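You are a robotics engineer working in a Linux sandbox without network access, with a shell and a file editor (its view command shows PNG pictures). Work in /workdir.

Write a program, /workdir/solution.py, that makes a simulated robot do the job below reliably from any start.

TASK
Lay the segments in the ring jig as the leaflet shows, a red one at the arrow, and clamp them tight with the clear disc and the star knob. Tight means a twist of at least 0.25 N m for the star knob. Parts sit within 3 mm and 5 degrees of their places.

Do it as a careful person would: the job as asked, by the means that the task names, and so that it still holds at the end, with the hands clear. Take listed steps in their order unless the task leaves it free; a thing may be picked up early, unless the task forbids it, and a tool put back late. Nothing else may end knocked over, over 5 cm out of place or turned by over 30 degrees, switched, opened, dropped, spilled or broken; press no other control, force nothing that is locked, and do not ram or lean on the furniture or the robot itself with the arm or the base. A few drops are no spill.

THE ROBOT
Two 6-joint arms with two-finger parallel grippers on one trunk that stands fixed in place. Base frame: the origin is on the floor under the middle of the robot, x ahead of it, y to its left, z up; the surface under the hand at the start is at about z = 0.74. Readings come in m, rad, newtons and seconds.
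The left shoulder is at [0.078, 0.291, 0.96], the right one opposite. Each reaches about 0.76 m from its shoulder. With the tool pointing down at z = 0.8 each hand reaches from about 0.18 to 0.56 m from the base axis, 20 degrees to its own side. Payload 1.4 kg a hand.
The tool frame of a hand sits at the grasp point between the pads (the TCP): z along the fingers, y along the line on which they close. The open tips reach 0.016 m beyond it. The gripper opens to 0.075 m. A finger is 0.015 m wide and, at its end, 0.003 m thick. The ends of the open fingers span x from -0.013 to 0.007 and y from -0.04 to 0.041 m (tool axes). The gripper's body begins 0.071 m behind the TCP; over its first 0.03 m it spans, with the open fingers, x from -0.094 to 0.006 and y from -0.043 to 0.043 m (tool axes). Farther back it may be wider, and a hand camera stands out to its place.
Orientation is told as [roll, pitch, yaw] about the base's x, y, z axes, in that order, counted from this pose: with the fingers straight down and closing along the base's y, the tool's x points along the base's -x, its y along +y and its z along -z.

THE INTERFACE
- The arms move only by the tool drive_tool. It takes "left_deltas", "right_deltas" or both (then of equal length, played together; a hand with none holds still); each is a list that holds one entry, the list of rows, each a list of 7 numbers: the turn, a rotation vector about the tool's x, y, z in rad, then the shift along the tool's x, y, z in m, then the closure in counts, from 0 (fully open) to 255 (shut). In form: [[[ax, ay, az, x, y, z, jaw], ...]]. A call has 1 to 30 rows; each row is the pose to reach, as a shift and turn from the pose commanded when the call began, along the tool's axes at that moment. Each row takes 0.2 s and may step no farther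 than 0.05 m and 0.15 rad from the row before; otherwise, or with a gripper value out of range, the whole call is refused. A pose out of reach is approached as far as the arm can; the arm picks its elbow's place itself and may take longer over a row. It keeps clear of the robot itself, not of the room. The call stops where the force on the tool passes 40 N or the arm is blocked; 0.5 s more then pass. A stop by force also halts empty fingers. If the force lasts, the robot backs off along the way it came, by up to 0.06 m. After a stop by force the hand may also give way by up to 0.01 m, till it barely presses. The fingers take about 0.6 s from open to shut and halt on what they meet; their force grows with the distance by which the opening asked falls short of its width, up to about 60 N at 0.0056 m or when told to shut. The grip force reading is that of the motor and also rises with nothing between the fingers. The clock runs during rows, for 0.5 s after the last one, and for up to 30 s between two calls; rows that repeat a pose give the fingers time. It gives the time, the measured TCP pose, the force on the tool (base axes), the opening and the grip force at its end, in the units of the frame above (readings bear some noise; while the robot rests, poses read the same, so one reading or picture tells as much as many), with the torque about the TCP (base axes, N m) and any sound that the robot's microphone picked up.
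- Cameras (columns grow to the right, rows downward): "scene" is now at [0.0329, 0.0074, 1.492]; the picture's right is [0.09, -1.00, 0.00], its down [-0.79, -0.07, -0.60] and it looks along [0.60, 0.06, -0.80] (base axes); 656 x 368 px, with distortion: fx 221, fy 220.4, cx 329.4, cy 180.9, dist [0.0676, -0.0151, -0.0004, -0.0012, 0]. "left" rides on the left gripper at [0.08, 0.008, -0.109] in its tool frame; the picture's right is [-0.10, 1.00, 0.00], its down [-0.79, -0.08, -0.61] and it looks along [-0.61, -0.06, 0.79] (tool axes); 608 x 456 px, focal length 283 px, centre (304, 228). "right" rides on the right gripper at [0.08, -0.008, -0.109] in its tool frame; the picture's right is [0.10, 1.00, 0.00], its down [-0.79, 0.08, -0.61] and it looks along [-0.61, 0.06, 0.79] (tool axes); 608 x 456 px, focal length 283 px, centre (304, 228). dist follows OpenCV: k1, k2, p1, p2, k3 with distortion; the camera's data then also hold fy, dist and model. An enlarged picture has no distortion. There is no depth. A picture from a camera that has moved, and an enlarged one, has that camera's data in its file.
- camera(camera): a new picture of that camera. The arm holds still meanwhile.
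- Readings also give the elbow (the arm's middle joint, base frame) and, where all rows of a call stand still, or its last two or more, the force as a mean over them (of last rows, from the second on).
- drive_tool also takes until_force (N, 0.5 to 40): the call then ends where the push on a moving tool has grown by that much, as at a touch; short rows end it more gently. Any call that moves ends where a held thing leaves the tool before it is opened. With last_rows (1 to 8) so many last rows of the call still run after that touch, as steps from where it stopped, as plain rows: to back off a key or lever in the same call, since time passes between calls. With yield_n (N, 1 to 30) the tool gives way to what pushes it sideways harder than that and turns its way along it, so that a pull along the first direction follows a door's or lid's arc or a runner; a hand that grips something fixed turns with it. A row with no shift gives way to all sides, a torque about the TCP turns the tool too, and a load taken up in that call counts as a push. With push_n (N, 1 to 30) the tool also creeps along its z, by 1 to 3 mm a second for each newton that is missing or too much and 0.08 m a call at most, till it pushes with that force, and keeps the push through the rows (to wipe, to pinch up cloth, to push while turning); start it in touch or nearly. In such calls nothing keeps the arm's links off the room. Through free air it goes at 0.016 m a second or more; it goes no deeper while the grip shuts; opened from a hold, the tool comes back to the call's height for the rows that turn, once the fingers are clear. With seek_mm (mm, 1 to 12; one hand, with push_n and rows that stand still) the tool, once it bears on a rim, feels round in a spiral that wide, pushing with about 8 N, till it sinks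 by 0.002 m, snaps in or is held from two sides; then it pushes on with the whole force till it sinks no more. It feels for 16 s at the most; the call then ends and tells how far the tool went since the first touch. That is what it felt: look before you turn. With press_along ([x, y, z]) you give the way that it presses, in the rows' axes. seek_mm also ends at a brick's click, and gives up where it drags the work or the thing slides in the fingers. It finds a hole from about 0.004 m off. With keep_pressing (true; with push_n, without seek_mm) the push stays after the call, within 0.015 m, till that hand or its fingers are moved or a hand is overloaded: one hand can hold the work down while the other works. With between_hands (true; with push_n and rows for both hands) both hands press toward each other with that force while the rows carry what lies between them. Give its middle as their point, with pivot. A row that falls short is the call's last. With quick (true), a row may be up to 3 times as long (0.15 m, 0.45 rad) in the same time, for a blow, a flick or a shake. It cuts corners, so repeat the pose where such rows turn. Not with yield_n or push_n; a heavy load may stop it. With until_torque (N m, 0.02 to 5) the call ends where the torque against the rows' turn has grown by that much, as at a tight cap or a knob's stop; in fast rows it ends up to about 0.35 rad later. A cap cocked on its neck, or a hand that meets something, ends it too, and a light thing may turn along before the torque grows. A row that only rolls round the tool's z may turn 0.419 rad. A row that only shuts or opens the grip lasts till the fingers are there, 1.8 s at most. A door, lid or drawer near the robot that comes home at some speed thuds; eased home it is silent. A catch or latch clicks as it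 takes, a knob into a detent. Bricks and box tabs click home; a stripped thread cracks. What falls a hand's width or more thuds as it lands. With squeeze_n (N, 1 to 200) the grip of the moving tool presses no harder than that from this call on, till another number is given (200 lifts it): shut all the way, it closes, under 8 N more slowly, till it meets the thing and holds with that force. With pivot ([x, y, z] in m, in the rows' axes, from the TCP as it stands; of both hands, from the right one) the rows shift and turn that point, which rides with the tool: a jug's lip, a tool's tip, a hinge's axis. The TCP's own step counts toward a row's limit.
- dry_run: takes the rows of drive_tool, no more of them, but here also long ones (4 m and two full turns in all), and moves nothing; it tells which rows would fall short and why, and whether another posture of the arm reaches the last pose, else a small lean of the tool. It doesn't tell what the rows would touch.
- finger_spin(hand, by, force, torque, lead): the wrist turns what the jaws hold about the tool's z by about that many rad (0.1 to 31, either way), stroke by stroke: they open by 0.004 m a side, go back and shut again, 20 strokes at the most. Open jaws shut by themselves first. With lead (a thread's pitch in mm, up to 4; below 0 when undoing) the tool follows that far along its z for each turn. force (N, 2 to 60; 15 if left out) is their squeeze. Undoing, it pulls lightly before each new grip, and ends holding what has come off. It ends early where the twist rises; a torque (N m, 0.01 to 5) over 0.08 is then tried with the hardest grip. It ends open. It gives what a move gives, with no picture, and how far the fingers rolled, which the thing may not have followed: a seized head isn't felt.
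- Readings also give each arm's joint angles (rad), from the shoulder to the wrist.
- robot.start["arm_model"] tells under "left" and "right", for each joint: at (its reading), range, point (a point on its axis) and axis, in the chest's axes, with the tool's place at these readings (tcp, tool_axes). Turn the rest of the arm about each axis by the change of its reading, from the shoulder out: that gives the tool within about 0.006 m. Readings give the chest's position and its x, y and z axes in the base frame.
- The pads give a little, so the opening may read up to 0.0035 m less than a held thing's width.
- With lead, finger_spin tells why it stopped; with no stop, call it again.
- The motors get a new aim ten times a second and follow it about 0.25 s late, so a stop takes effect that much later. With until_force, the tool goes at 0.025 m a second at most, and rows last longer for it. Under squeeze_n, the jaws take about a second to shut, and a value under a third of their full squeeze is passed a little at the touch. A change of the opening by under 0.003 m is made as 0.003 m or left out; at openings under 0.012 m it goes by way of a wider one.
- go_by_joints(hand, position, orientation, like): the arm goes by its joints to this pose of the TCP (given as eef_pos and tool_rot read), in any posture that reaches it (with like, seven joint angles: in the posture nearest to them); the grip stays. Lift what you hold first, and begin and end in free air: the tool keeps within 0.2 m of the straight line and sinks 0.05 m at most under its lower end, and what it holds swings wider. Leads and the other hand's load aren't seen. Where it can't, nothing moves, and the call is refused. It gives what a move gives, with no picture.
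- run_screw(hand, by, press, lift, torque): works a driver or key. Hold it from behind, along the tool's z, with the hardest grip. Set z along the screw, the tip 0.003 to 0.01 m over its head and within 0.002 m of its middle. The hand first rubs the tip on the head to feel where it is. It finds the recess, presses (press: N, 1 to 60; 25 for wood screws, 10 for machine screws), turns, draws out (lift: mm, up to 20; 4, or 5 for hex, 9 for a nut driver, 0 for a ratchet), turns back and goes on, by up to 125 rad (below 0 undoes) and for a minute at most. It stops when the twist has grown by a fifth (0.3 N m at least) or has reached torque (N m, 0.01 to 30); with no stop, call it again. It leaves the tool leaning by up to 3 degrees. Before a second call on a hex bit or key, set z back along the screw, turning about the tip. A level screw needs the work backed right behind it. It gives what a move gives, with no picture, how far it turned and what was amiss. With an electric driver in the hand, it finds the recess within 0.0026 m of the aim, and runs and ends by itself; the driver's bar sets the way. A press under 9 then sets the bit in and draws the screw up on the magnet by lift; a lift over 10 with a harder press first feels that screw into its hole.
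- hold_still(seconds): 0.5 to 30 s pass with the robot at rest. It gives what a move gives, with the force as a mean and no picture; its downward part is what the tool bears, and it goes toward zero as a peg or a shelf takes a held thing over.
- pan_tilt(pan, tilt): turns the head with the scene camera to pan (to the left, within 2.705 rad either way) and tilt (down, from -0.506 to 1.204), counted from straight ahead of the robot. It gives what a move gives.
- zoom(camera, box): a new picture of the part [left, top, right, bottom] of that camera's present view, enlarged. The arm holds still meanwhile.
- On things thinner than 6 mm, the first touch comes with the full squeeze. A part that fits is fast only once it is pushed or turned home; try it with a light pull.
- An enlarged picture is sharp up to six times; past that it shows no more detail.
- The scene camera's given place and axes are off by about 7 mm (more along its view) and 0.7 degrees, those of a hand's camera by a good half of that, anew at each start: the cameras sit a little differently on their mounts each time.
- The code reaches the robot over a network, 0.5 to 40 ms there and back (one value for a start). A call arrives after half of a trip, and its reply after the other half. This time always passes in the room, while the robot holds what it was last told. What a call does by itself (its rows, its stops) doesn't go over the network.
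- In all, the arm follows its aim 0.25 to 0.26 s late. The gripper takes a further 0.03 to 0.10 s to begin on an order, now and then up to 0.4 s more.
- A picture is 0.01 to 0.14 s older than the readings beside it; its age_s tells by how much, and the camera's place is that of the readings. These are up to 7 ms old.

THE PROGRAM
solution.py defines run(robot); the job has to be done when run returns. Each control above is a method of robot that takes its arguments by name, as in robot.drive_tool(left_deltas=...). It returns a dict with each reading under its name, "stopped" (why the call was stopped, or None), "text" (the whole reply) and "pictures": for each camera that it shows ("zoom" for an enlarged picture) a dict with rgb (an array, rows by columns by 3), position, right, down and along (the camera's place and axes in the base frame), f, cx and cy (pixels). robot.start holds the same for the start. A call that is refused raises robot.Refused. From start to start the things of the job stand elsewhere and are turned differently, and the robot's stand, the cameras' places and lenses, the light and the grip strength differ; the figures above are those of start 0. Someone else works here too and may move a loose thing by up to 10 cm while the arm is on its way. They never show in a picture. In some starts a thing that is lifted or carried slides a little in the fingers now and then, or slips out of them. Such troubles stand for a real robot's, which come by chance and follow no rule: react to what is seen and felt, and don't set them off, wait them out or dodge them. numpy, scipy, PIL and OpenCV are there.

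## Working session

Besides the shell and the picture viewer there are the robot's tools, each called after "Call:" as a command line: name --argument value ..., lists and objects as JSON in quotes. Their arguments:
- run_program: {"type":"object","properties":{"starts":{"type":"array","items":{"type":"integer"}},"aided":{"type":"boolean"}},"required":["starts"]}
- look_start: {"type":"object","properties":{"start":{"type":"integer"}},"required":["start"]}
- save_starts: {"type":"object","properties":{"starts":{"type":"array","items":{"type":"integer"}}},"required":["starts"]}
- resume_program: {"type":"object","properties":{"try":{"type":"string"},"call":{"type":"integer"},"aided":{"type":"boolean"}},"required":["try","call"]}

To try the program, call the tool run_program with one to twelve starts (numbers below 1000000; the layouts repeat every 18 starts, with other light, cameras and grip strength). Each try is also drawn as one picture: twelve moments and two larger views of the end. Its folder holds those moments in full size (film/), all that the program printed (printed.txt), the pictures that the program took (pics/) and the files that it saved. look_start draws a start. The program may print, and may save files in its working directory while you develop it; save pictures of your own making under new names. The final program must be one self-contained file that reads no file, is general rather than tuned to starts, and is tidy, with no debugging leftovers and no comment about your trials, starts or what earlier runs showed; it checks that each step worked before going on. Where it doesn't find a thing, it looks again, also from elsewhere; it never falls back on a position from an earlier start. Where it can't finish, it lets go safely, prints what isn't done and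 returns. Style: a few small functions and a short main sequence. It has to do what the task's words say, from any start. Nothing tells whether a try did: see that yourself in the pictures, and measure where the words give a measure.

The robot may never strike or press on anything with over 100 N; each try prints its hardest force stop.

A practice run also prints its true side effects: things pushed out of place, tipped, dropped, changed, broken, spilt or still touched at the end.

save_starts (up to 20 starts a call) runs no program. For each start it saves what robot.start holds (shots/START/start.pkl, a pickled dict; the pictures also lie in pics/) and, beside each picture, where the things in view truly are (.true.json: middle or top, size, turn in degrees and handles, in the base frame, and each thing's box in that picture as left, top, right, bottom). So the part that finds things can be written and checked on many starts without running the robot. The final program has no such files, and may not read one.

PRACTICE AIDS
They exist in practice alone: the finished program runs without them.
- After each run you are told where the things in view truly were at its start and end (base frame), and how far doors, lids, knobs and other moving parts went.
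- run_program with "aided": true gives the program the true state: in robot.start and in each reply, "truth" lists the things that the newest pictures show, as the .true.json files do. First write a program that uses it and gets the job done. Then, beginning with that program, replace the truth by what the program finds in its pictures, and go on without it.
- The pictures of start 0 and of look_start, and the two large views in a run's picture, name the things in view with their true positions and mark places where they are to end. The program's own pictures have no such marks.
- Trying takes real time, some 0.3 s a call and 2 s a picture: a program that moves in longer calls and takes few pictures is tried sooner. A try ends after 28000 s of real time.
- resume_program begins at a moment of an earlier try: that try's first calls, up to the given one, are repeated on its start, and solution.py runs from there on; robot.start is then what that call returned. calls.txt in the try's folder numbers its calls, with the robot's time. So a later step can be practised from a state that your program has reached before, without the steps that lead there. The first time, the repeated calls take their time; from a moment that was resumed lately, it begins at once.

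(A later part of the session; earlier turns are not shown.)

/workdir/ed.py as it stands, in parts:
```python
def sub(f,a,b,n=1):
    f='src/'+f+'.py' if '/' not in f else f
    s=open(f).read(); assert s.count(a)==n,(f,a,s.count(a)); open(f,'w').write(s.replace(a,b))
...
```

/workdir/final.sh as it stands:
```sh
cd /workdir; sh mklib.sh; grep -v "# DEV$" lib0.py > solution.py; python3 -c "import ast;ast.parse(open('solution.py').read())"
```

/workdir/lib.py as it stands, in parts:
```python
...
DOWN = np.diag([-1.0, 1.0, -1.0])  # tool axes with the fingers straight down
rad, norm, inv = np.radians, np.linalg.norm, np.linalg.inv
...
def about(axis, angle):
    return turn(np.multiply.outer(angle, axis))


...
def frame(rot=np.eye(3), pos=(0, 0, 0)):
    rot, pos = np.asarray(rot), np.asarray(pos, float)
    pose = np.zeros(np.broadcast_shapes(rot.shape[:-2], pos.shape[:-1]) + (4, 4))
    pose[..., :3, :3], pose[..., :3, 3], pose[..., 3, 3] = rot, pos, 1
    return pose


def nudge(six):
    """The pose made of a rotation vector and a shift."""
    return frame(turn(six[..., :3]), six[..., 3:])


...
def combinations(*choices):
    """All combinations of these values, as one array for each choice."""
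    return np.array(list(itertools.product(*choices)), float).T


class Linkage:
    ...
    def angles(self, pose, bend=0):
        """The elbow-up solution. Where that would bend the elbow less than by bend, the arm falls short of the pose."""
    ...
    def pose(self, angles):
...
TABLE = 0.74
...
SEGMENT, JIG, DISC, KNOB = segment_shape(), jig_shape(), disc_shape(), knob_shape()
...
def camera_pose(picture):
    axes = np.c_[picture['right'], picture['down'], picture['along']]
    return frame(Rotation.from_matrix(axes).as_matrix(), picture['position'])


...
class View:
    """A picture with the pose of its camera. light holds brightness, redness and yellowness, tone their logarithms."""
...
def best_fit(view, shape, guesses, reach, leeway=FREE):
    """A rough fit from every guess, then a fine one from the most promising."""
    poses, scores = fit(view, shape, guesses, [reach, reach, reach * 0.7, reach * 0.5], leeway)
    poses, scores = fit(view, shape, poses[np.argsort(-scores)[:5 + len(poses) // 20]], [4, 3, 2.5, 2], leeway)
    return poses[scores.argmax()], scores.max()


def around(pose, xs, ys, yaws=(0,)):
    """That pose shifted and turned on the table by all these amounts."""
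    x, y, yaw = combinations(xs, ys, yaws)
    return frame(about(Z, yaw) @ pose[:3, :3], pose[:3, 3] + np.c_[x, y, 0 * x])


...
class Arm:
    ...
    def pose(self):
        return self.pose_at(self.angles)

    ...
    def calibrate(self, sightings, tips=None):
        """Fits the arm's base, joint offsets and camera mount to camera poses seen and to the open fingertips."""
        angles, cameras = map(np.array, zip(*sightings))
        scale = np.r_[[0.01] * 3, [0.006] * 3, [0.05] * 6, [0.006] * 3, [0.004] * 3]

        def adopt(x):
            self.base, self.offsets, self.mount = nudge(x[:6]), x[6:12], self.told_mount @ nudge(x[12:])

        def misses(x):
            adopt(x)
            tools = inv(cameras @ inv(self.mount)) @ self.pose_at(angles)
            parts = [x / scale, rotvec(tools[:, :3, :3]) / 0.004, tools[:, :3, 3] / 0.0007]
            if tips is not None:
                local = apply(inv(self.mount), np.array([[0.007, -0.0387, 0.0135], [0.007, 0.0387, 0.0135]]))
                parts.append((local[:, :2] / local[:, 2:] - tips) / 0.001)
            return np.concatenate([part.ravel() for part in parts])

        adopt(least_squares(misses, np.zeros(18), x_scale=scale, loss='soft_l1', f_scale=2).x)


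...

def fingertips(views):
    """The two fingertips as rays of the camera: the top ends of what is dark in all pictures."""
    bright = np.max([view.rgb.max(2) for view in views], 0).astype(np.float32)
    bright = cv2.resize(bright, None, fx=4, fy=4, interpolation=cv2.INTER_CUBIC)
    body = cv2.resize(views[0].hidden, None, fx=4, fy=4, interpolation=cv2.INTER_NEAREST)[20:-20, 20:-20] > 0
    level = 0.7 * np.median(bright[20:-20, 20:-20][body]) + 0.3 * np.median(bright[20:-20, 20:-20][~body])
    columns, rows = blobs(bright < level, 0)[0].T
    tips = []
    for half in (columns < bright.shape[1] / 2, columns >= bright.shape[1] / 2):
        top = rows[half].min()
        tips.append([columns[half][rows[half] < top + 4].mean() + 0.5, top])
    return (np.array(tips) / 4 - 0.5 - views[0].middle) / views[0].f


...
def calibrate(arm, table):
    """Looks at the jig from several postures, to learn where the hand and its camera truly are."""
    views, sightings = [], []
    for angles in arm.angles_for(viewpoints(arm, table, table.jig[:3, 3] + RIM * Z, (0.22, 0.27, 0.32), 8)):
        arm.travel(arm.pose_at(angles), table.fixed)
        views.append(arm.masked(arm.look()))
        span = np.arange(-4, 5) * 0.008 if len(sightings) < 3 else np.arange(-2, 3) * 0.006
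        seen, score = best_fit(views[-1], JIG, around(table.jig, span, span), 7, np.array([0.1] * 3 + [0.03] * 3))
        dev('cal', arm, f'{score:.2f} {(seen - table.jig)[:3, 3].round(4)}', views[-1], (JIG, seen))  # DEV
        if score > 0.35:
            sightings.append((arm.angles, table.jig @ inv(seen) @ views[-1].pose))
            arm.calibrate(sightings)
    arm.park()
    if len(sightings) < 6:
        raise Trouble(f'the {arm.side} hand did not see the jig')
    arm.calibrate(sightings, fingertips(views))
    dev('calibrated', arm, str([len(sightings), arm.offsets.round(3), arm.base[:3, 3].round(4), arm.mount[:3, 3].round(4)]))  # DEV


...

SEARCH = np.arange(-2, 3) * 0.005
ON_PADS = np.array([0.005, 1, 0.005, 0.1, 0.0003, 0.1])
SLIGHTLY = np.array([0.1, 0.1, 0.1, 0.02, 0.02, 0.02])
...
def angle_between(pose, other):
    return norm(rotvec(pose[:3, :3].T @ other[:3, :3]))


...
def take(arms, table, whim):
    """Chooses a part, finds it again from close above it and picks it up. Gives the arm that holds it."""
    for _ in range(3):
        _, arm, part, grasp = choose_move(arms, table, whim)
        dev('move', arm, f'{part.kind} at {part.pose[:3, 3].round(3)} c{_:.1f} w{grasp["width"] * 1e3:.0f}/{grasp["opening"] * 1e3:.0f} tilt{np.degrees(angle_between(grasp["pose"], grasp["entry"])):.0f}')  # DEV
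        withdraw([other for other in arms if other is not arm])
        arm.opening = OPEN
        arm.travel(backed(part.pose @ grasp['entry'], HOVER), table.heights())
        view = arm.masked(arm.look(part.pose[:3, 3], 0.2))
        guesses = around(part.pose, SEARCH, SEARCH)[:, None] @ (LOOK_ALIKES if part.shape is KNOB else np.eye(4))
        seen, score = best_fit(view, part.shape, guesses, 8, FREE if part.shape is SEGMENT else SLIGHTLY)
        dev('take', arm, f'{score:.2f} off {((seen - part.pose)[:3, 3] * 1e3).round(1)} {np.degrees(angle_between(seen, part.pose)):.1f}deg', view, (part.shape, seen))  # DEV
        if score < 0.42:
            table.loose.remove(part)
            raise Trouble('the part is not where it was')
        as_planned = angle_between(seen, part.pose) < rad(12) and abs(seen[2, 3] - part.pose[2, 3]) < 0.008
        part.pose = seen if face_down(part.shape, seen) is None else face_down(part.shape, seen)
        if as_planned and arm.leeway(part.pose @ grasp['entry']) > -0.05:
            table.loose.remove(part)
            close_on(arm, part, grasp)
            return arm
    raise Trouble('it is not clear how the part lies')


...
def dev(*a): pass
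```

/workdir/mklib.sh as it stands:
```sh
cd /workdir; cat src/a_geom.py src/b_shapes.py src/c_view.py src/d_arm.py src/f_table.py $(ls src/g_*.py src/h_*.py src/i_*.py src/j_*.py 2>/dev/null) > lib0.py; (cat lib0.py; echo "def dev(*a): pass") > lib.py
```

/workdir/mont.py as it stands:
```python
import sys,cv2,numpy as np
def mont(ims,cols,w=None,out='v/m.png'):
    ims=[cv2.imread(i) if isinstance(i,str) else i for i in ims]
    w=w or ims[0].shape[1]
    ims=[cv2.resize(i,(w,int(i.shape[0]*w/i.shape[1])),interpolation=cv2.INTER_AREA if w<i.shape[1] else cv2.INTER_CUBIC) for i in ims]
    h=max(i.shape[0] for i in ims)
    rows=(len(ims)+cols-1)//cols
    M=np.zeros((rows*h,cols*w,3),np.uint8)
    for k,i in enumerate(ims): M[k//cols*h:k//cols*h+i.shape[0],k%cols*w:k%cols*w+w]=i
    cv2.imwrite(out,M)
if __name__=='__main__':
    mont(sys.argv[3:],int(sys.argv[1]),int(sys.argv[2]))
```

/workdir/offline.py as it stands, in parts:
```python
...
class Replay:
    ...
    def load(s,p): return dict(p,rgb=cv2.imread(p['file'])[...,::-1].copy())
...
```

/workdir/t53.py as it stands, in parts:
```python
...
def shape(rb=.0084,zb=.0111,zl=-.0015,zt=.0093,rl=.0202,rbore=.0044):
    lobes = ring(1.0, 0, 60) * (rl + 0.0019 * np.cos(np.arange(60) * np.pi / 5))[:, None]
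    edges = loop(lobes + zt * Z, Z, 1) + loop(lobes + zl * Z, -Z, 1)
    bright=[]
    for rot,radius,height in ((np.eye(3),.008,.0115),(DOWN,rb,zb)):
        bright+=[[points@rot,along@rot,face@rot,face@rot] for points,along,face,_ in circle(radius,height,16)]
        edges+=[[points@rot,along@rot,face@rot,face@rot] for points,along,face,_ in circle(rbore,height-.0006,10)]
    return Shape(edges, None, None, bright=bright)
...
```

```bash
cd /workdir && cp -r src src_046 && cat > e1.py <<'E'
from ed import *
sub('src/g_cal.py','''        span = np.arange(-4, 5) * 0.008 if len(sightings) < 3 else np.arange(-2, 3) * 0.006
        seen, score = best_fit(views[-1], JIG, around(table.jig, span, span), 7, np.array([0.1] * 3 + [0.03] * 3))
''','''        guesses = views[-1].pose @ CAMERA_ERRORS @ inv(views[-1].pose) @ table.jig
        seen, score = best_fit(views[-1], JIG, guesses, 7, np.array([0.1] * 3 + [0.03] * 3))
''')
sub('src/g_cal.py','''def fingertips(views):''','''# How a hand's camera may be off at first: turned about its right and down axes, and shifted along its view.
CAMERA_ERRORS = nudge(combinations(*[np.arange(-8, 9) * 0.03] * 2, [0], [0], [0], (-0.02, 0, 0.02)).T)


def fingertips(views):''')
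sub('src/d_arm.py','''        scale = np.r_[[0.01] * 3, [0.006] * 3, [0.05] * 6, [0.006] * 3, [0.004] * 3]

        def adopt(x):
            self.base, self.offsets, self.mount = nudge(x[:6]), x[6:12], self.told_mount @ nudge(x[12:])
''','''        scale = np.r_[0.003, 0.003, 0.012, 0.01, 0.01, 0.003, [0.015] * 3, [0.07] * 3, [0.006] * 3, [0.004] * 3]
        usual = np.array([0.38, self.link.foot[1], TABLE + 0.08])  # here the tool lies near to where it is read
        posture = self.link.angles(frame(DOWN, usual))

        def adopt(x):
            self.offsets, self.mount = x[6:12], self.told_mount @ nudge(x[12:])
            self.base = frame(pos=usual) @ nudge(x[:6]) @ frame(pos=-self.link.pose(posture + self.offsets)[:3, 3])
''')
sub('src/i_act.py','''        guesses = around(part.pose, SEARCH, SEARCH)[:, None] @''','''        span = WIDER_SEARCH if whim else SEARCH
        guesses = around(part.pose, span, span)[:, None] @''')
sub('src/i_act.py','''SEARCH = np.arange(-2, 3) * 0.005
''','''SEARCH, WIDER_SEARCH = np.arange(-2, 3) * 0.005, np.arange(-5, 6) * 0.005
''')
E
python3 e1.py && sh mklib.sh && cat > t78.py <<'E'
# the new search on the first two views of every arm, with the uncalibrated camera pose
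from lib import *
import pickle
def mk(v):
    w=View(dict(rgb=cv2.imdecode(v['rgb'],1),f=v['f'],cx=0,cy=0),v['pose']); w.middle=v['middle']
    w.hidden=np.unpackbits(v['hidden'])[:w.rgb.shape[0]*w.rgb.shape[1]].reshape(w.rgb.shape[:2]); return w
C=pickle.load(open('caldata.pkl','rb')); rows=[]
for run in sorted({r for r,k in C}):
    d=pickle.load(open(f'runs/{run}/dev.pkl','rb')); jig=d['states'][min(d['states'])][2]['jig']
    lines={l.split()[-1]:l.split() for l in open(f'runs/{run}/dev.txt') if l.strip().endswith('.jpg')}
    for k in (0,1):
        vs=[v for v in d['views'] if lines[v['name']][2]=='cal' and lines[v['name']][3]=='lr'[k]]
        for v in vs[:2]:
            w=mk(v); seen,sc=best_fit(w,JIG,w.pose@CAMERA_ERRORS@inv(w.pose)@jig,7,np.array([0.1]*3+[0.03]*3))
            old=float(lines[v['name']][4]); dd=norm((seen-v['marks'][0])[:3,3])*1e3; da=np.degrees(angle_between(seen,v['marks'][0]))
            rows.append(sc)
            if abs(sc-old)>0.02 or dd>1 or da>0.5: print(run,k,v['name'],old,round(sc,2),round(dd,1),round(da,1),flush=True)
print(len(rows),np.sort(rows)[:8].round(2))
E
timeout 570 python3 t78.py
```

```text
027_start44 0 d002_cal.jpg 0.37 0.63 7.4 8.2
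028_start56 1 d010_cal.jpg 0.32 0.63 12.9 9.3
028_start56 1 d011_cal.jpg 0.24 0.62 68.1 17.2
033_start80 0 d002_cal.jpg 0.39 0.64 6.4 7.3
033_start80 0 d003_cal.jpg 0.57 0.62 0.7 0.7
044_start110 1 d010_cal.jpg 0.15 0.67 35.1 7.5
044_start110 1 d011_cal.jpg 0.24 0.63 27.7 11.0
172 [0.43 0.44 0.47 0.5  0.5  0.51 0.53 0.53]
```

```bash
cd /workdir && sh final.sh && cp -r src src_047 && cp solution.py final_047.py && (python3 -m pyflakes solution.py || true) && grep -n "dev\b\|DEV\|LOG" solution.py; wc solution.py
```

```text
 1398  9104 72894 solution.py
python3.13: No module named pyflakes
```

Call:
run_program --starts '[112,113,114,115,116,117,119,120,121,122,127,128]' --aided false

```text
start 112: the program did not end by itself; ended at 67 s after 54 calls; force stops 0; side effects: none; picture: runs/047_start112/film.png
truly, at the start (base frame, m): ring jig middle [0.48, -0.24, 0.775], turned -90.0 degrees; red wood segment middle [0.489, -0.006, 0.768], turned -92.0 degrees; pale wood segment middle [0.399, 0.134, 0.768], turned -115.0 degrees; dark wood segment middle [0.55, 0.063, 0.768], turned -86.0 degrees; pale wood segment middle [0.37, -0.093, 0.755], turned -79.0 degrees; red wood segment middle [0.418, 0.053, 0.768], turned -89.0 degrees; pale wood segment middle [0.555, -0.001, 0.768], turned -92.0 degrees; dark wood segment middle [0.483, 0.148, 0.768], turned -108.0 degrees; pale wood segment middle [0.494, -0.069, 0.768], turned -86.0 degrees; red wood segment middle [0.546, -0.076, 0.768], turned -143.0 degrees; pale wood segment middle [0.486, 0.084, 0.768], turned -143.0 degrees; dark wood segment middle [0.437, -0.02, 0.768], turned -159.0 degrees; pale wood segment middle [0.576, 0.195, 0.754], turned 150.0 degrees; press disc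 middle [0.501, -0.567, 0.769], turned -83.0 degrees; star knob middle [0.405, -0.454, 0.769], turned 172.0 degrees; segment board middle [0.487, 0.026, 0.749], turned -86.0 degrees
truly, at the end (base frame, m): ring jig middle [0.48, -0.24, 0.775], turned -90.0 degrees; red wood segment middle [0.489, -0.006, 0.768], turned -92.0 degrees; pale wood segment middle [0.399, 0.134, 0.768], turned -115.0 degrees; dark wood segment middle [0.55, 0.063, 0.768], turned -86.0 degrees; pale wood segment middle [0.37, -0.093, 0.755], turned -79.0 degrees; red wood segment middle [0.418, 0.053, 0.768], turned -89.0 degrees; pale wood segment middle [0.555, -0.001, 0.768], turned -92.0 degrees; dark wood segment middle [0.483, 0.148, 0.768], turned -108.0 degrees; pale wood segment middle [0.494, -0.069, 0.768], turned -86.0 degrees; red wood segment middle [0.546, -0.076, 0.768], turned -143.0 degrees; pale wood segment middle [0.486, 0.084, 0.768], turned -143.0 degrees; dark wood segment middle [0.437, -0.02, 0.768], turned -159.0 degrees; pale wood segment middle [0.576, 0.195, 0.754], turned 150.0 degrees; press disc middle [0.501, -0.567, 0.769], turned -83.0 degrees; star knob middle [0.405, -0.454, 0.769], turned 172.0 degrees; segment board middle [0.487, 0.026, 0.749], turned -86.0 degrees

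start 113: the program ran to its end; ended at 1547 s after 1073 calls; force stops 0; side effects: none; picture: runs/047_start113/film.png
truly, at the start (base frame, m): ring jig middle [0.48, -0.14, 0.775], turned -90.0 degrees; red wood segment middle [0.482, 0.105, 0.768], turned 111.0 degrees; pale wood segment middle [0.442, 0.238, 0.768], turned -92.0 degrees; dark wood segment middle [0.566, 0.16, 0.768], turned -96.0 degrees; pale wood segment middle [0.35, -0.021, 0.75], turned 96.0 degrees; red wood segment middle [0.434, 0.174, 0.768], turned -99.0 degrees; pale wood segment middle [0.551, 0.102, 0.768], turned -20.0 degrees; dark wood segment middle [0.507, 0.231, 0.768], turned -92.0 degrees; pale wood segment middle [0.505, 0.024, 0.768], turned 83.0 degrees; red wood segment middle [0.578, 0.022, 0.768], turned 102.0 degrees; pale wood segment middle [0.515, 0.168, 0.768], turned 17.0 degrees; dark wood segment middle [0.402, 0.123, 0.768], turned 146.0 degrees; pale wood segment middle [0.561, 0.312, 0.75], turned -89.0 degrees; press disc middle [0.484, -0.497, 0.769], turned -110.0 degrees; star knob middle [0.476, -0.337, 0.769], turned -92.0 degrees; segment board middle [0.496, 0.135, 0.749], turned -96.0 degrees
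truly, at the end (base frame, m): ring jig middle [0.48, -0.14, 0.775], turned -90.0 degrees; red wood segment middle [0.416, -0.141, 0.766], turned 90.0 degrees; pale wood segment middle [0.48, -0.204, 0.766], turned 180.0 degrees; dark wood segment middle [0.542, -0.14, 0.766], turned -90.0 degrees; pale wood segment middle [0.425, -0.108, 0.766], turned 60.0 degrees; red wood segment middle [0.511, -0.085, 0.766], turned -30.0 degrees; pale wood segment middle [0.48, -0.077, 0.766], turned 1.0 degrees; dark wood segment middle [0.448, -0.086, 0.766], turned 30.0 degrees; pale wood segment middle [0.425, -0.172, 0.766], turned 120.0 degrees; red wood segment middle [0.511, -0.195, 0.766], turned -150.0 degrees; pale wood segment middle [0.534, -0.108, 0.766], turned -60.0 degrees; dark wood segment middle [0.449, -0.195, 0.766], turned 150.0 degrees; pale wood segment middle [0.534, -0.171, 0.766], turned 60.0 degrees; press disc middle [0.48, -0.14, 0.787], turned -71.0 degrees; star knob middle [0.48, -0.14, 0.809], turned 60.0 degrees; segment board middle [0.496, 0.135, 0.749], turned -96.0 degrees
Done: the ring is laid and clamped.

start 114: the program ran to its end; ended at 1326 s after 994 calls; force stops 0; side effects: none; picture: runs/047_start114/film.png
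truly, at the start (base frame, m): ring jig middle [0.464, -0.203, 0.775], turned 88.0 degrees; red wood segment middle [0.497, 0.035, 0.768], turned -99.0 degrees; pale wood segment middle [0.414, 0.182, 0.768], turned 27.0 degrees; dark wood segment middle [0.629, 0.107, 0.754], turned 88.0 degrees; pale wood segment middle [0.348, -0.048, 0.75], turned -8.0 degrees; red wood segment middle [0.376, 0.148, 0.755], turned 63.0 degrees; pale wood segment middle [0.591, 0.03, 0.768], turned -173.0 degrees; dark wood segment middle [0.503, 0.163, 0.768], turned -89.0 degrees; pale wood segment middle [0.494, -0.029, 0.768], turned -93.0 degrees; red wood segment middle [0.56, -0.032, 0.768], turned -86.0 degrees; pale wood segment middle [0.5, 0.099, 0.768], turned -96.0 degrees; dark wood segment middle [0.418, 0.044, 0.768], turned -18.0 degrees; pale wood segment middle [0.563, 0.233, 0.754], turned 162.0 degrees; press disc middle [0.52, -0.504, 0.769], turned -166.0 degrees; star knob middle [0.408, -0.351, 0.769], turned -5.0 degrees; segment board middle [0.498, 0.067, 0.749], turned -93.0 degrees
truly, at the end (base frame, m): ring jig middle [0.464, -0.203, 0.775], turned 88.0 degrees; red wood segment middle [0.527, -0.205, 0.766], turned -92.0 degrees; pale wood segment middle [0.466, -0.14, 0.766], turned -1.0 degrees; dark wood segment middle [0.494, -0.259, 0.766], turned 29.0 degrees; pale wood segment middle [0.41, -0.17, 0.766], turned 58.0 degrees; red wood segment middle [0.431, -0.256, 0.766], turned -32.0 degrees; pale wood segment middle [0.409, -0.233, 0.766], turned 119.0 degrees; dark wood segment middle [0.401, -0.201, 0.766], turned 89.0 degrees; pale wood segment middle [0.518, -0.236, 0.766], turned -122.0 degrees; red wood segment middle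 [0.434, -0.148, 0.766], turned 29.0 degrees; pale wood segment middle [0.519, -0.173, 0.766], turned -61.0 degrees; dark wood segment middle [0.497, -0.149, 0.766], turned -31.0 degrees; pale wood segment middle [0.463, -0.266, 0.766], turned -1.0 degrees; press disc middle [0.465, -0.203, 0.787], turned 73.0 degrees; star knob middle [0.464, -0.203, 0.809], turned 167.0 degrees
Done: the ring is laid and clamped.

start 115: the program did not end by itself; ended at 55 s after 45 calls; force stops 0; side effects: none; picture: runs/047_start115/film.png
truly, at the start (base frame, m): ring jig middle [0.48, -0.09, 0.775], turned -90.0 degrees; red wood segment middle [0.49, 0.138, 0.768], turned -96.0 degrees; pale wood segment middle [0.424, 0.266, 0.768], turned -86.0 degrees; dark wood segment middle [0.556, 0.202, 0.768], turned -90.0 degrees; pale wood segment middle [0.424, 0.074, 0.768], turned -83.0 degrees; red wood segment middle [0.424, 0.202, 0.768], turned -93.0 degrees; pale wood segment middle [0.556, 0.138, 0.768], turned -96.0 degrees; dark wood segment middle [0.49, 0.266, 0.768], turned -86.0 degrees; pale wood segment middle [0.49, 0.074, 0.768], turned -90.0 degrees; red wood segment middle [0.57, 0.06, 0.768], turned 83.0 degrees; pale wood segment middle [0.49, 0.202, 0.768], turned -93.0 degrees; dark wood segment middle [0.424, 0.138, 0.768], turned -96.0 degrees; pale wood segment middle [0.556, 0.266, 0.768], turned -86.0 degrees; press disc middle [0.432, -0.445, 0.769], turned -122.0 degrees; star knob middle [0.401, -0.292, 0.769], turned -117.0 degrees; segment board middle [0.49, 0.17, 0.749], turned -90.0 degrees
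truly, at the end (base frame, m): ring jig middle [0.48, -0.09, 0.775], turned -90.0 degrees; red wood segment middle [0.49, 0.138, 0.768], turned -96.0 degrees; dark wood segment middle [0.556, 0.202, 0.768], turned -90.0 degrees; pale wood segment middle [0.424, 0.074, 0.768], turned -83.0 degrees; red wood segment middle [0.424, 0.202, 0.768], turned -93.0 degrees; pale wood segment middle [0.556, 0.138, 0.768], turned -96.0 degrees; dark wood segment middle [0.49, 0.266, 0.768], turned -86.0 degrees; pale wood segment middle [0.49, 0.074, 0.768], turned -90.0 degrees; red wood segment middle [0.57, 0.06, 0.768], turned 83.0 degrees; pale wood segment middle [0.49, 0.202, 0.768], turned -93.0 degrees; dark wood segment middle [0.424, 0.138, 0.768], turned -96.0 degrees; pale wood segment middle [0.556, 0.266, 0.768], turned -86.0 degrees; press disc middle [0.432, -0.445, 0.769], turned -122.0 degrees; star knob middle [0.401, -0.292, 0.769], turned -117.0 degrees; segment ring leaflet middle [0.732, -0.075, 0.873], turned -93.0 degrees; segment board middle [0.49, 0.17, 0.749], turned -90.0 degrees

start 116: the program ran to its end; ended at 1415 s after 1012 calls; force stops 0; side effects: none; picture: runs/047_start116/film.png
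truly, at the start (base frame, m): ring jig middle [0.48, -0.14, 0.775], turned -90.0 degrees; red wood segment middle [0.49, 0.088, 0.768], turned -96.0 degrees; pale wood segment middle [0.434, 0.303, 0.75], turned -4.0 degrees; dark wood segment middle [0.556, 0.152, 0.768], turned -90.0 degrees; pale wood segment middle [0.424, 0.024, 0.768], turned -83.0 degrees; red wood segment middle [0.401, 0.167, 0.768], turned -25.0 degrees; pale wood segment middle [0.587, 0.081, 0.768], turned 97.0 degrees; dark wood segment middle [0.49, 0.216, 0.768], turned -86.0 degrees; pale wood segment middle [0.49, 0.024, 0.768], turned -90.0 degrees; red wood segment middle [0.626, 0.024, 0.75], turned -98.0 degrees; pale wood segment middle [0.49, 0.152, 0.768], turned -93.0 degrees; dark wood segment middle [0.361, 0.085, 0.755], turned -99.0 degrees; pale wood segment middle [0.556, 0.216, 0.768], turned -86.0 degrees; press disc middle [0.486, -0.503, 0.769], turned -100.0 degrees; star knob middle [0.45, -0.332, 0.769], turned 66.0 degrees; segment board middle [0.49, 0.12, 0.749], turned -90.0 degrees
truly, at the end (base frame, m): ring jig middle [0.48, -0.14, 0.775], turned -90.0 degrees; red wood segment middle [0.511, -0.085, 0.766], turned -30.0 degrees; pale wood segment middle [0.48, -0.203, 0.766], turned 0.0 degrees; dark wood segment middle [0.448, -0.195, 0.766], turned 150.0 degrees; pale wood segment middle [0.425, -0.171, 0.766], turned 120.0 degrees; red wood segment middle [0.417, -0.14, 0.766], turned 91.0 degrees; pale wood segment middle [0.535, -0.109, 0.766], turned -60.0 degrees; dark wood segment middle [0.449, -0.085, 0.766], turned 30.0 degrees; pale wood segment middle [0.535, -0.172, 0.766], turned -120.0 degrees; red wood segment middle [0.512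, -0.195, 0.766], turned 30.0 degrees; pale wood segment middle [0.48, -0.077, 0.766], turned 0.0 degrees; dark wood segment middle [0.543, -0.14, 0.766], turned -90.0 degrees; pale wood segment middle [0.426, -0.109, 0.766], turned 59.0 degrees; press disc middle [0.481, -0.14, 0.787], turned 109.0 degrees; star knob middle [0.48, -0.14, 0.809], turned 22.0 degrees; segment board middle [0.49, 0.12, 0.749], turned -90.0 degrees
Done: the ring is laid and clamped.

start 117: the program ran to its end; ended at 1341 s after 936 calls; force stops 0; side effects: none; picture: runs/047_start117/film.png
truly, at the start (base frame, m): ring jig middle [0.48, -0.09, 0.775], turned -90.0 degrees; red wood segment middle [0.49, 0.138, 0.768], turned -96.0 degrees; pale wood segment middle [0.424, 0.299, 0.768], turned -128.0 degrees; dark wood segment middle [0.556, 0.202, 0.768], turned -90.0 degrees; pale wood segment middle [0.347, 0.091, 0.75], turned 141.0 degrees; red wood segment middle [0.424, 0.202, 0.768], turned -93.0 degrees; pale wood segment middle [0.556, 0.138, 0.768], turned -96.0 degrees; dark wood segment middle [0.489, 0.289, 0.768], turned -154.0 degrees; pale wood segment middle [0.49, 0.074, 0.768], turned -90.0 degrees; red wood segment middle [0.556, 0.074, 0.768], turned -83.0 degrees; pale wood segment middle [0.49, 0.202, 0.768], turned -93.0 degrees; dark wood segment middle [0.424, 0.138, 0.768], turned -96.0 degrees; pale wood segment middle [0.571, 0.324, 0.754], turned 152.0 degrees; press disc middle [0.485, -0.398, 0.769], turned -90.0 degrees; star knob middle [0.392, -0.241, 0.769], turned -147.0 degrees; segment board middle [0.49, 0.17, 0.749], turned -90.0 degrees
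truly, at the end (base frame, m): ring jig middle [0.48, -0.09, 0.775], turned -90.0 degrees; red wood segment middle [0.512, -0.035, 0.766], turned -30.0 degrees; pale wood segment middle [0.48, -0.153, 0.766], turned 180.0 degrees; dark wood segment middle [0.448, -0.035, 0.766], turned 30.0 degrees; pale wood segment middle [0.426, -0.121, 0.766], turned 120.0 degrees; red wood segment middle [0.417, -0.09, 0.766], turned 90.0 degrees; pale wood segment middle [0.535, -0.059, 0.766], turned -60.0 degrees; dark wood segment middle [0.449, -0.144, 0.766], turned 150.0 degrees; pale wood segment middle [0.48, -0.027, 0.766], turned 0.0 degrees; red wood segment middle [0.512, -0.145, 0.766], turned -150.0 degrees; pale wood segment middle [0.425, -0.058, 0.766], turned 60.0 degrees; dark wood segment middle [0.543, -0.09, 0.766], turned -90.0 degrees; pale wood segment middle [0.535, -0.122, 0.766], turned 60.0 degrees; press disc middle [0.481, -0.09, 0.787], turned 139.0 degrees; star knob middle [0.48, -0.09, 0.809], turned -71.0 degrees; segment board middle [0.49, 0.17, 0.749], turned -90.0 degrees
Trying again: the fingers did not close on the part
Done: the ring is laid and clamped.

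start 119: the program ran to its end; ended at 1372 s after 960 calls; force stops 0; side effects: none; picture: runs/047_start119/film.png
truly, at the start (base frame, m): ring jig middle [0.48, -0.04, 0.775], turned -90.0 degrees; red wood segment middle [0.498, 0.195, 0.768], turned -98.0 degrees; pale wood segment middle [0.423, 0.341, 0.768], turned -165.0 degrees; dark wood segment middle [0.566, 0.256, 0.768], turned -92.0 degrees; pale wood segment middle [0.363, 0.103, 0.75], turned 6.0 degrees; red wood segment middle [0.434, 0.261, 0.768], turned -95.0 degrees; pale wood segment middle [0.583, 0.196, 0.768], turned -86.0 degrees; dark wood segment middle [0.505, 0.385, 0.755], turned 5.0 degrees; pale wood segment middle [0.495, 0.131, 0.768], turned -92.0 degrees; red wood segment middle [0.547, 0.103, 0.768], turned -14.0 degrees; pale wood segment middle [0.514, 0.251, 0.768], turned 167.0 degrees; dark wood segment middle [0.432, 0.197, 0.768], turned -98.0 degrees; pale wood segment middle [0.569, 0.32, 0.768], turned -88.0 degrees; press disc middle [0.498, -0.336, 0.769], turned -85.0 degrees; star knob middle [0.421, -0.189, 0.769], turned -112.0 degrees; segment board middle [0.499, 0.227, 0.749], turned -92.0 degrees
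truly, at the end (base frame, m): ring jig middle [0.48, -0.04, 0.775], turned -90.0 degrees; red wood segment middle [0.512, -0.095, 0.766], turned -150.0 degrees; pale wood segment middle [0.425, -0.009, 0.766], turned 60.0 degrees; dark wood segment middle [0.449, -0.095, 0.766], turned 150.0 degrees; pale wood segment middle [0.48, 0.023, 0.766], turned 0.0 degrees; red wood segment middle [0.417, -0.04, 0.766], turned 90.0 degrees; pale wood segment middle [0.535, -0.072, 0.766], turned -120.0 degrees; dark wood segment middle [0.543, -0.04, 0.766], turned -90.0 degrees; pale wood segment middle [0.535, -0.009, 0.766], turned -60.0 degrees; red wood segment middle [0.511, 0.015, 0.766], turned -30.0 degrees; pale wood segment middle [0.426, -0.072, 0.766], turned 119.0 degrees; dark wood segment middle [0.448, 0.014, 0.766], turned 30.0 degrees; pale wood segment middle [0.481, -0.103, 0.766], turned 180.0 degrees; press disc middle [0.48, -0.041, 0.787], turned -37.0 degrees; star knob middle [0.48, -0.04, 0.809], turned -119.0 degrees; segment board middle [0.499, 0.227, 0.749], turned -92.0 degrees
Trying again: the fingers did not close on the part
Done: the ring is laid and clamped.

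start 120: the program ran to its end; ended at 1482 s after 1037 calls; force stops 0; side effects: none; picture: runs/047_start120/film.png
truly, at the start (base frame, m): ring jig middle [0.512, -0.231, 0.775], turned 0.0 degrees; red wood segment middle [0.505, 0.025, 0.768], turned -100.0 degrees; pale wood segment middle [0.504, 0.215, 0.754], turned 137.0 degrees; dark wood segment middle [0.633, 0.056, 0.754], turned 66.0 degrees; pale wood segment middle [0.348, -0.056, 0.75], turned -141.0 degrees; red wood segment middle [0.361, 0.108, 0.75], turned -156.0 degrees; pale wood segment middle [0.6, 0.013, 0.768], turned -164.0 degrees; dark wood segment middle [0.54, 0.154, 0.768], turned -68.0 degrees; pale wood segment middle [0.49, -0.052, 0.768], turned -29.0 degrees; red wood segment middle [0.593, -0.063, 0.768], turned -53.0 degrees; pale wood segment middle [0.545, 0.091, 0.768], turned 161.0 degrees; dark wood segment middle [0.439, 0.03, 0.768], turned -100.0 degrees; pale wood segment middle [0.607, 0.15, 0.768], turned -33.0 degrees; press disc middle [0.48, -0.556, 0.769], turned -20.0 degrees; star knob middle [0.455, -0.42, 0.769], turned -89.0 degrees; segment board middle [0.508, 0.057, 0.749], turned -94.0 degrees
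truly, at the end (base frame, m): ring jig middle [0.512, -0.231, 0.775], turned 0.0 degrees; red wood segment middle [0.512, -0.295, 0.766], turned -180.0 degrees; pale wood segment middle [0.574, -0.231, 0.766], turned 90.0 degrees; dark wood segment middle [0.567, -0.263, 0.766], turned 60.0 degrees; pale wood segment middle [0.48, -0.286, 0.766], turned 150.0 degrees; red wood segment middle [0.457, -0.2, 0.766], turned -120.0 degrees; pale wood segment middle [0.543, -0.176, 0.766], turned -30.0 degrees; dark wood segment middle [0.511, -0.168, 0.766], turned 0.0 degrees; pale wood segment middle [0.48, -0.176, 0.766], turned 30.0 degrees; red wood segment middle [0.567, -0.199, 0.766], turned -60.0 degrees; pale wood segment middle [0.543, -0.286, 0.766], turned -150.0 degrees; dark wood segment middle [0.457, -0.263, 0.766], turned 120.0 degrees; pale wood segment middle [0.449, -0.231, 0.766], turned 90.0 degrees; press disc middle [0.512, -0.23, 0.787], turned 179.0 degrees; star knob middle [0.512, -0.231, 0.809], turned 69.0 degrees
Trying again: the fingers did not close on the part
Trying again: the right arm stopped: the part slipped out of its fingers
Done: the ring is laid and clamped.

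start 121: the program ran to its end; ended at 756 s after 585 calls; force stops 0; side effects: none; picture: runs/047_start121/film.png
truly, at the start (base frame, m): ring jig middle [0.48, -0.19, 0.775], turned -90.0 degrees; red wood segment middle [0.507, 0.036, 0.768], turned 121.0 degrees; pale wood segment middle [0.427, 0.166, 0.768], turned -86.0 degrees; dark wood segment middle [0.559, 0.102, 0.768], turned -90.0 degrees; pale wood segment middle [0.368, -0.007, 0.75], turned 130.0 degrees; red wood segment middle [0.407, 0.107, 0.768], turned 112.0 degrees; pale wood segment middle [0.587, 0.032, 0.768], turned 42.0 degrees; dark wood segment middle [0.503, 0.174, 0.768], turned 117.0 degrees; pale wood segment middle [0.492, -0.026, 0.768], turned -90.0 degrees; red wood segment middle [0.582, -0.047, 0.768], turned -72.0 degrees; pale wood segment middle [0.493, 0.102, 0.768], turned -93.0 degrees; dark wood segment middle [0.437, 0.047, 0.768], turned 75.0 degrees; pale wood segment middle [0.589, 0.173, 0.768], turned 92.0 degrees; press disc middle [0.535, -0.521, 0.769], turned -94.0 degrees; star knob middle [0.462, -0.384, 0.769], turned 36.0 degrees; segment board middle [0.493, 0.07, 0.749], turned -90.0 degrees
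truly, at the end (base frame, m): ring jig middle [0.48, -0.19, 0.775], turned -90.0 degrees; red wood segment middle [0.507, 0.036, 0.768], turned 121.0 degrees; pale wood segment middle [0.427, 0.166, 0.768], turned -86.0 degrees; dark wood segment middle [0.559, 0.102, 0.768], turned -90.0 degrees; pale wood segment middle [0.368, -0.007, 0.75], turned 130.0 degrees; red wood segment middle [0.407, 0.107, 0.768], turned 112.0 degrees; pale wood segment middle [0.587, 0.032, 0.768], turned 42.0 degrees; dark wood segment middle [0.503, 0.174, 0.768], turned 117.0 degrees; pale wood segment middle [0.492, -0.026, 0.768], turned -90.0 degrees; red wood segment middle [0.582, -0.047, 0.768], turned -72.0 degrees; pale wood segment middle [0.493, 0.102, 0.768], turned -93.0 degrees; dark wood segment middle [0.437, 0.047, 0.768], turned 75.0 degrees; pale wood segment middle [0.589, 0.173, 0.768], turned 92.0 degrees; press disc middle [0.535, -0.521, 0.769], turned -94.0 degrees; star knob middle [0.462, -0.384, 0.769], turned 36.0 degrees
Trying again: the left hand did not see the jig
Trying again: the left hand did not see the jig
Trying again: the left hand did not see the jig
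Trying again: the left hand did not see the jig
Trying again: the left hand did not see the jig
Trying again: the left hand did not see the jig
Trying again: the left hand did not see the jig
Trying again: the left hand did not see the jig
Trying again: the left hand did not see the jig
Trying again: the left hand did not see the jig
Trying again: the left hand did not see the jig
Trying again: the left hand did not see the jig
Not done: the jig was not found.

start 122: the program ran to its end; ended at 1318 s after 942 calls; force stops 0; side effects: none; picture: runs/047_start122/film.png
truly, at the start (base frame, m): ring jig middle [0.48, -0.24, 0.775], turned -90.0 degrees; red wood segment middle [0.483, -0.014, 0.768], turned -98.0 degrees; pale wood segment middle [0.422, 0.116, 0.768], turned -88.0 degrees; dark wood segment middle [0.551, 0.047, 0.768], turned -92.0 degrees; pale wood segment middle [0.359, -0.105, 0.754], turned -80.0 degrees; red wood segment middle [0.365, 0.081, 0.754], turned -104.0 degrees; pale wood segment middle [0.624, -0.038, 0.758], turned -107.0 degrees; dark wood segment middle [0.512, 0.122, 0.768], turned 72.0 degrees; pale wood segment middle [0.463, -0.079, 0.768], turned 76.0 degrees; red wood segment middle [0.546, -0.081, 0.768], turned -85.0 degrees; pale wood segment middle [0.486, 0.05, 0.768], turned -95.0 degrees; dark wood segment middle [0.437, 0.003, 0.768], turned 96.0 degrees; pale wood segment middle [0.578, 0.163, 0.755], turned -107.0 degrees; press disc middle [0.495, -0.544, 0.769], turned -89.0 degrees; star knob middle [0.415, -0.387, 0.769], turned 61.0 degrees; segment board middle [0.484, 0.018, 0.749], turned -92.0 degrees
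truly, at the end (base frame, m): ring jig middle [0.48, -0.24, 0.775], turned -90.0 degrees; red wood segment middle [0.512, -0.294, 0.766], turned -150.0 degrees; pale wood segment middle [0.426, -0.272, 0.766], turned 120.0 degrees; dark wood segment middle [0.449, -0.295, 0.766], turned 150.0 degrees; pale wood segment middle [0.48, -0.303, 0.766], turned 0.0 degrees; red wood segment middle [0.512, -0.185, 0.766], turned -30.0 degrees; pale wood segment middle [0.534, -0.209, 0.766], turned 120.0 degrees; dark wood segment middle [0.543, -0.24, 0.766], turned -90.0 degrees; pale wood segment middle [0.425, -0.208, 0.766], turned 60.0 degrees; red wood segment middle [0.417, -0.24, 0.766], turned 90.0 degrees; pale wood segment middle [0.535, -0.272, 0.766], turned -120.0 degrees; dark wood segment middle [0.448, -0.185, 0.766], turned 30.0 degrees; pale wood segment middle [0.48, -0.178, 0.766], turned 0.0 degrees; press disc middle [0.48, -0.24, 0.787], turned 120.0 degrees; star knob middle [0.48, -0.24, 0.809], turned 58.0 degrees
Trying again: the part is not where it was
Done: the ring is laid and clamped.

start 127: the program ran to its end; ended at 1350 s after 971 calls; force stops 0; side effects: none; picture: runs/047_start127/film.png
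truly, at the start (base frame, m): ring jig middle [0.48, -0.24, 0.775], turned -90.0 degrees; red wood segment middle [0.49, -0.012, 0.768], turned -96.0 degrees; pale wood segment middle [0.363, 0.1, 0.755], turned 106.0 degrees; dark wood segment middle [0.617, 0.038, 0.754], turned 83.0 degrees; pale wood segment middle [0.366, -0.054, 0.75], turned -8.0 degrees; red wood segment middle [0.424, 0.052, 0.768], turned -93.0 degrees; pale wood segment middle [0.583, -0.019, 0.768], turned 18.0 degrees; dark wood segment middle [0.471, 0.173, 0.754], turned -158.0 degrees; pale wood segment middle [0.511, -0.074, 0.768], turned -1.0 degrees; red wood segment middle [0.582, -0.079, 0.768], turned -170.0 degrees; pale wood segment middle [0.49, 0.052, 0.768], turned -93.0 degrees; dark wood segment middle [0.424, -0.012, 0.768], turned -96.0 degrees; pale wood segment middle [0.576, 0.16, 0.763], turned 45.0 degrees; press disc middle [0.456, -0.584, 0.769], turned -132.0 degrees; star knob middle [0.487, -0.432, 0.769], turned -180.0 degrees; segment board middle [0.49, 0.02, 0.749], turned -90.0 degrees
truly, at the end (base frame, m): ring jig middle [0.48, -0.24, 0.775], turned -90.0 degrees; red wood segment middle [0.417, -0.24, 0.766], turned 90.0 degrees; pale wood segment middle [0.425, -0.272, 0.766], turned 120.0 degrees; dark wood segment middle [0.543, -0.241, 0.766], turned 90.0 degrees; pale wood segment middle [0.426, -0.209, 0.766], turned 60.0 degrees; red wood segment middle [0.511, -0.295, 0.766], turned -150.0 degrees; pale wood segment middle [0.534, -0.209, 0.766], turned -60.0 degrees; dark wood segment middle [0.449, -0.185, 0.766], turned -150.0 degrees; pale wood segment middle [0.48, -0.177, 0.766], turned 0.0 degrees; red wood segment middle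 [0.512, -0.185, 0.766], turned -30.0 degrees; pale wood segment middle [0.535, -0.271, 0.766], turned -120.0 degrees; dark wood segment middle [0.448, -0.295, 0.766], turned 150.0 degrees; pale wood segment middle [0.481, -0.304, 0.766], turned 180.0 degrees; press disc middle [0.48, -0.24, 0.787], turned 101.0 degrees; star knob middle [0.48, -0.24, 0.809], turned -6.0 degrees
Trying again: the fingers did not close on the part
Done: the ring is laid and clamped.

start 128: the program did not end by itself; ended at 39 s after 33 calls; force stops 0; side effects: none; picture: runs/047_start128/film.png
truly, at the start (base frame, m): ring jig middle [0.48, -0.14, 0.775], turned -90.0 degrees; red wood segment middle [0.497, 0.105, 0.768], turned 80.0 degrees; pale wood segment middle [0.393, 0.261, 0.763], turned -49.0 degrees; dark wood segment middle [0.565, 0.17, 0.768], turned -125.0 degrees; pale wood segment middle [0.334, -0.015, 0.75], turned 156.0 degrees; red wood segment middle [0.422, 0.155, 0.768], turned -90.0 degrees; pale wood segment middle [0.557, 0.099, 0.768], turned -93.0 degrees; dark wood segment middle [0.494, 0.327, 0.75], turned -20.0 degrees; pale wood segment middle [0.471, 0.045, 0.768], turned -34.0 degrees; red wood segment middle [0.56, 0.035, 0.768], turned -80.0 degrees; pale wood segment middle [0.473, 0.165, 0.768], turned -111.0 degrees; dark wood segment middle [0.346, 0.075, 0.75], turned 90.0 degrees; pale wood segment middle [0.549, 0.251, 0.768], turned 119.0 degrees; press disc middle [0.532, -0.472, 0.769], turned 91.0 degrees; star knob middle [0.45, -0.325, 0.769], turned -91.0 degrees; segment board middle [0.489, 0.127, 0.749], turned -87.0 degrees
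truly, at the end (base frame, m): ring jig middle [0.48, -0.14, 0.775], turned -90.0 degrees; red wood segment middle [0.497, 0.105, 0.768], turned 80.0 degrees; pale wood segment middle [0.393, 0.261, 0.763], turned -49.0 degrees; dark wood segment middle [0.565, 0.17, 0.768], turned -125.0 degrees; pale wood segment middle [0.334, -0.015, 0.75], turned 156.0 degrees; red wood segment middle [0.422, 0.155, 0.768], turned -90.0 degrees; pale wood segment middle [0.557, 0.099, 0.768], turned -93.0 degrees; pale wood segment middle [0.471, 0.045, 0.768], turned -34.0 degrees; red wood segment middle [0.56, 0.035, 0.768], turned -80.0 degrees; pale wood segment middle [0.473, 0.165, 0.768], turned -111.0 degrees; dark wood segment middle [0.346, 0.075, 0.75], turned 90.0 degrees; pale wood segment middle [0.549, 0.251, 0.768], turned 119.0 degrees; press disc middle [0.532, -0.472, 0.769], turned 91.0 degrees; star knob middle [0.45, -0.325, 0.769], turned -91.0 degrees; segment board middle [0.489, 0.127, 0.749], turned -87.0 degrees; segment ring leaflet middle [0.739, -0.098, 0.873], turned -91.0 degrees
```

```bash
cd /workdir; for s in 112 115 128; do echo == $s; ls runs/047_start$s; cat runs/047_start$s/printed.txt | tail -20; tail -4 runs/047_start$s/calls.txt | cut -c1-200; done; echo; ls runs/047_start121/pics | head -40 | tr '\n' ' '; free -m; cat /sys/fs/cgroup/memory.max 2>/dev/null; cat /sys/fs/cgroup/memory.events 2>/dev/null; df -h . | tail -1
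```

```text
== 112
calls.txt
film
film.png
pics
printed.txt
solution.py
51 65.5 s drive_tool
52 66.3 s drive_tool
53 67.3 s hold_still
54 67.3 s camera
== 115
calls.txt
film
film.png
pics
printed.txt
solution.py
42 53.3 s drive_tool
43 54.3 s drive_tool
44 55.3 s hold_still
45 55.4 s camera
== 128
calls.txt
film
film.png
pics
printed.txt
solution.py
30 37.1 s drive_tool
31 37.8 s drive_tool
32 38.8 s hold_still
33 38.9 s camera

000_left.json 000_left.png 000_right.json 000_right.png 000_scene.json 000_scene.png 009_scene.json 009_scene.png 010_zoom.json 010_zoom.png 011_zoom.json 011_zoom.png 012_zoom.json 012_zoom.png 013_zoom.json 013_zoom.png 014_zoom.json 014_zoom.png 015_zoom.json 015_zoom.png 017_zoom.json 017_zoom.png 018_zoom.json 018_zoom.png 019_zoom.json 019_zoom.png 020_zoom.json 020_zoom.png 021_zoom.json 021_zoom.png 022_zoom.json 022_zoom.png 027_left.json 027_left.png 032_left.json 032_left.png 037_left.json 037_left.png 042_left.json 042_left.png                total        used        free      shared  buff/cache   available
Mem:            3984         318        3730          13         120        3666
Swap:              0           0           0
/dev/vda        252G   13G   69G  16% /
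```

```bash
cd /workdir && dmesg 2>/dev/null | grep -i "killed process" | tail -5; ls runs/047_start121/pics | grep png | sed -n 16,50p | tr '\n' ' '; echo; sed -n 20,70p runs/047_start121/calls.txt | tr '\n' ';'; cat > t79.py <<'E'
from lib import *
import resource, json, glob
r=lambda: resource.getrusage(resource.RUSAGE_SELF).ru_maxrss//1024
print('\nafter import',r())
f='runs/047_start121/pics/027_left'; p=json.load(open(f+'.json')); p['rgb']=cv2.imread(f+'.png')[...,::-1].copy(); w=View(p,camera_pose(p))
jig=frame(about(Z,0),[.48,-.19,.74]); s=np.arange(-4,5)*.008
best_fit(w,JIG,around(jig,s,s),7); print('81 guesses',r())
best_fit(w,JIG,w.pose@CAMERA_ERRORS@inv(w.pose)@jig,7); print('867 guesses',r())
E
python3 t79.py; python3 mont.py 4 400 $(ls runs/047_start121/pics/*_left.png | sed -n 2,9p)
```

```text
022_zoom.png 027_left.png 032_left.png 037_left.png 042_left.png 047_left.png 052_left.png 057_left.png 062_left.png 067_scene.png 068_zoom.png 069_zoom.png 070_zoom.png 071_zoom.png 072_zoom.png 073_zoom.png 075_zoom.png 076_zoom.png 077_zoom.png 078_zoom.png 079_zoom.png 080_zoom.png 081_zoom.png 086_left.png 091_left.png 096_left.png 101_left.png 106_left.png 111_left.png 116_left.png 120_left.png 125_scene.png 126_zoom.png 127_zoom.png 128_zoom.png 
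20 18.6 s zoom;21 23.5 s drive_tool;22 24.3 s drive_tool;23 25.3 s hold_still;24 25.3 s camera;25 29.2 s drive_tool;26 29.9 s drive_tool;27 31.0 s hold_still;28 31.0 s camera;29 34.8 s drive_tool;30 35.5 s drive_tool;31 36.6 s hold_still;32 36.6 s camera;33 39.8 s drive_tool;34 40.5 s drive_tool;35 41.6 s hold_still;36 41.7 s camera;37 46.0 s drive_tool;38 46.7 s drive_tool;39 47.7 s hold_still;40 47.8 s camera;41 53.6 s drive_tool;42 54.8 s drive_tool;43 55.8 s hold_still;44 55.8 s camera;45 59.8 s drive_tool;46 60.6 s drive_tool;47 61.6 s hold_still;48 61.6 s camera;49 65.1 s drive_tool;50 66.0 s drive_tool;51 67.0 s hold_still;52 67.0 s camera;53 73.5 s drive_tool;54 74.3 s go_by_joints;55 75.4 s pan_tilt;56 75.5 s camera;57 75.5 s zoom;58 75.7 s zoom;59 75.9 s zoom;60 76.0 s zoom;61 76.5 s zoom;62 81.6 s zoom;63 82.2 s zoom;64 82.5 s zoom;65 83.2 s zoom;66 83.5 s zoom;67 83.8 s zoom;68 84.3 s zoom;69 84.6 s zoom;70 88.4 s drive_tool;
after import 118
81 guesses 157
867 guesses 526
```

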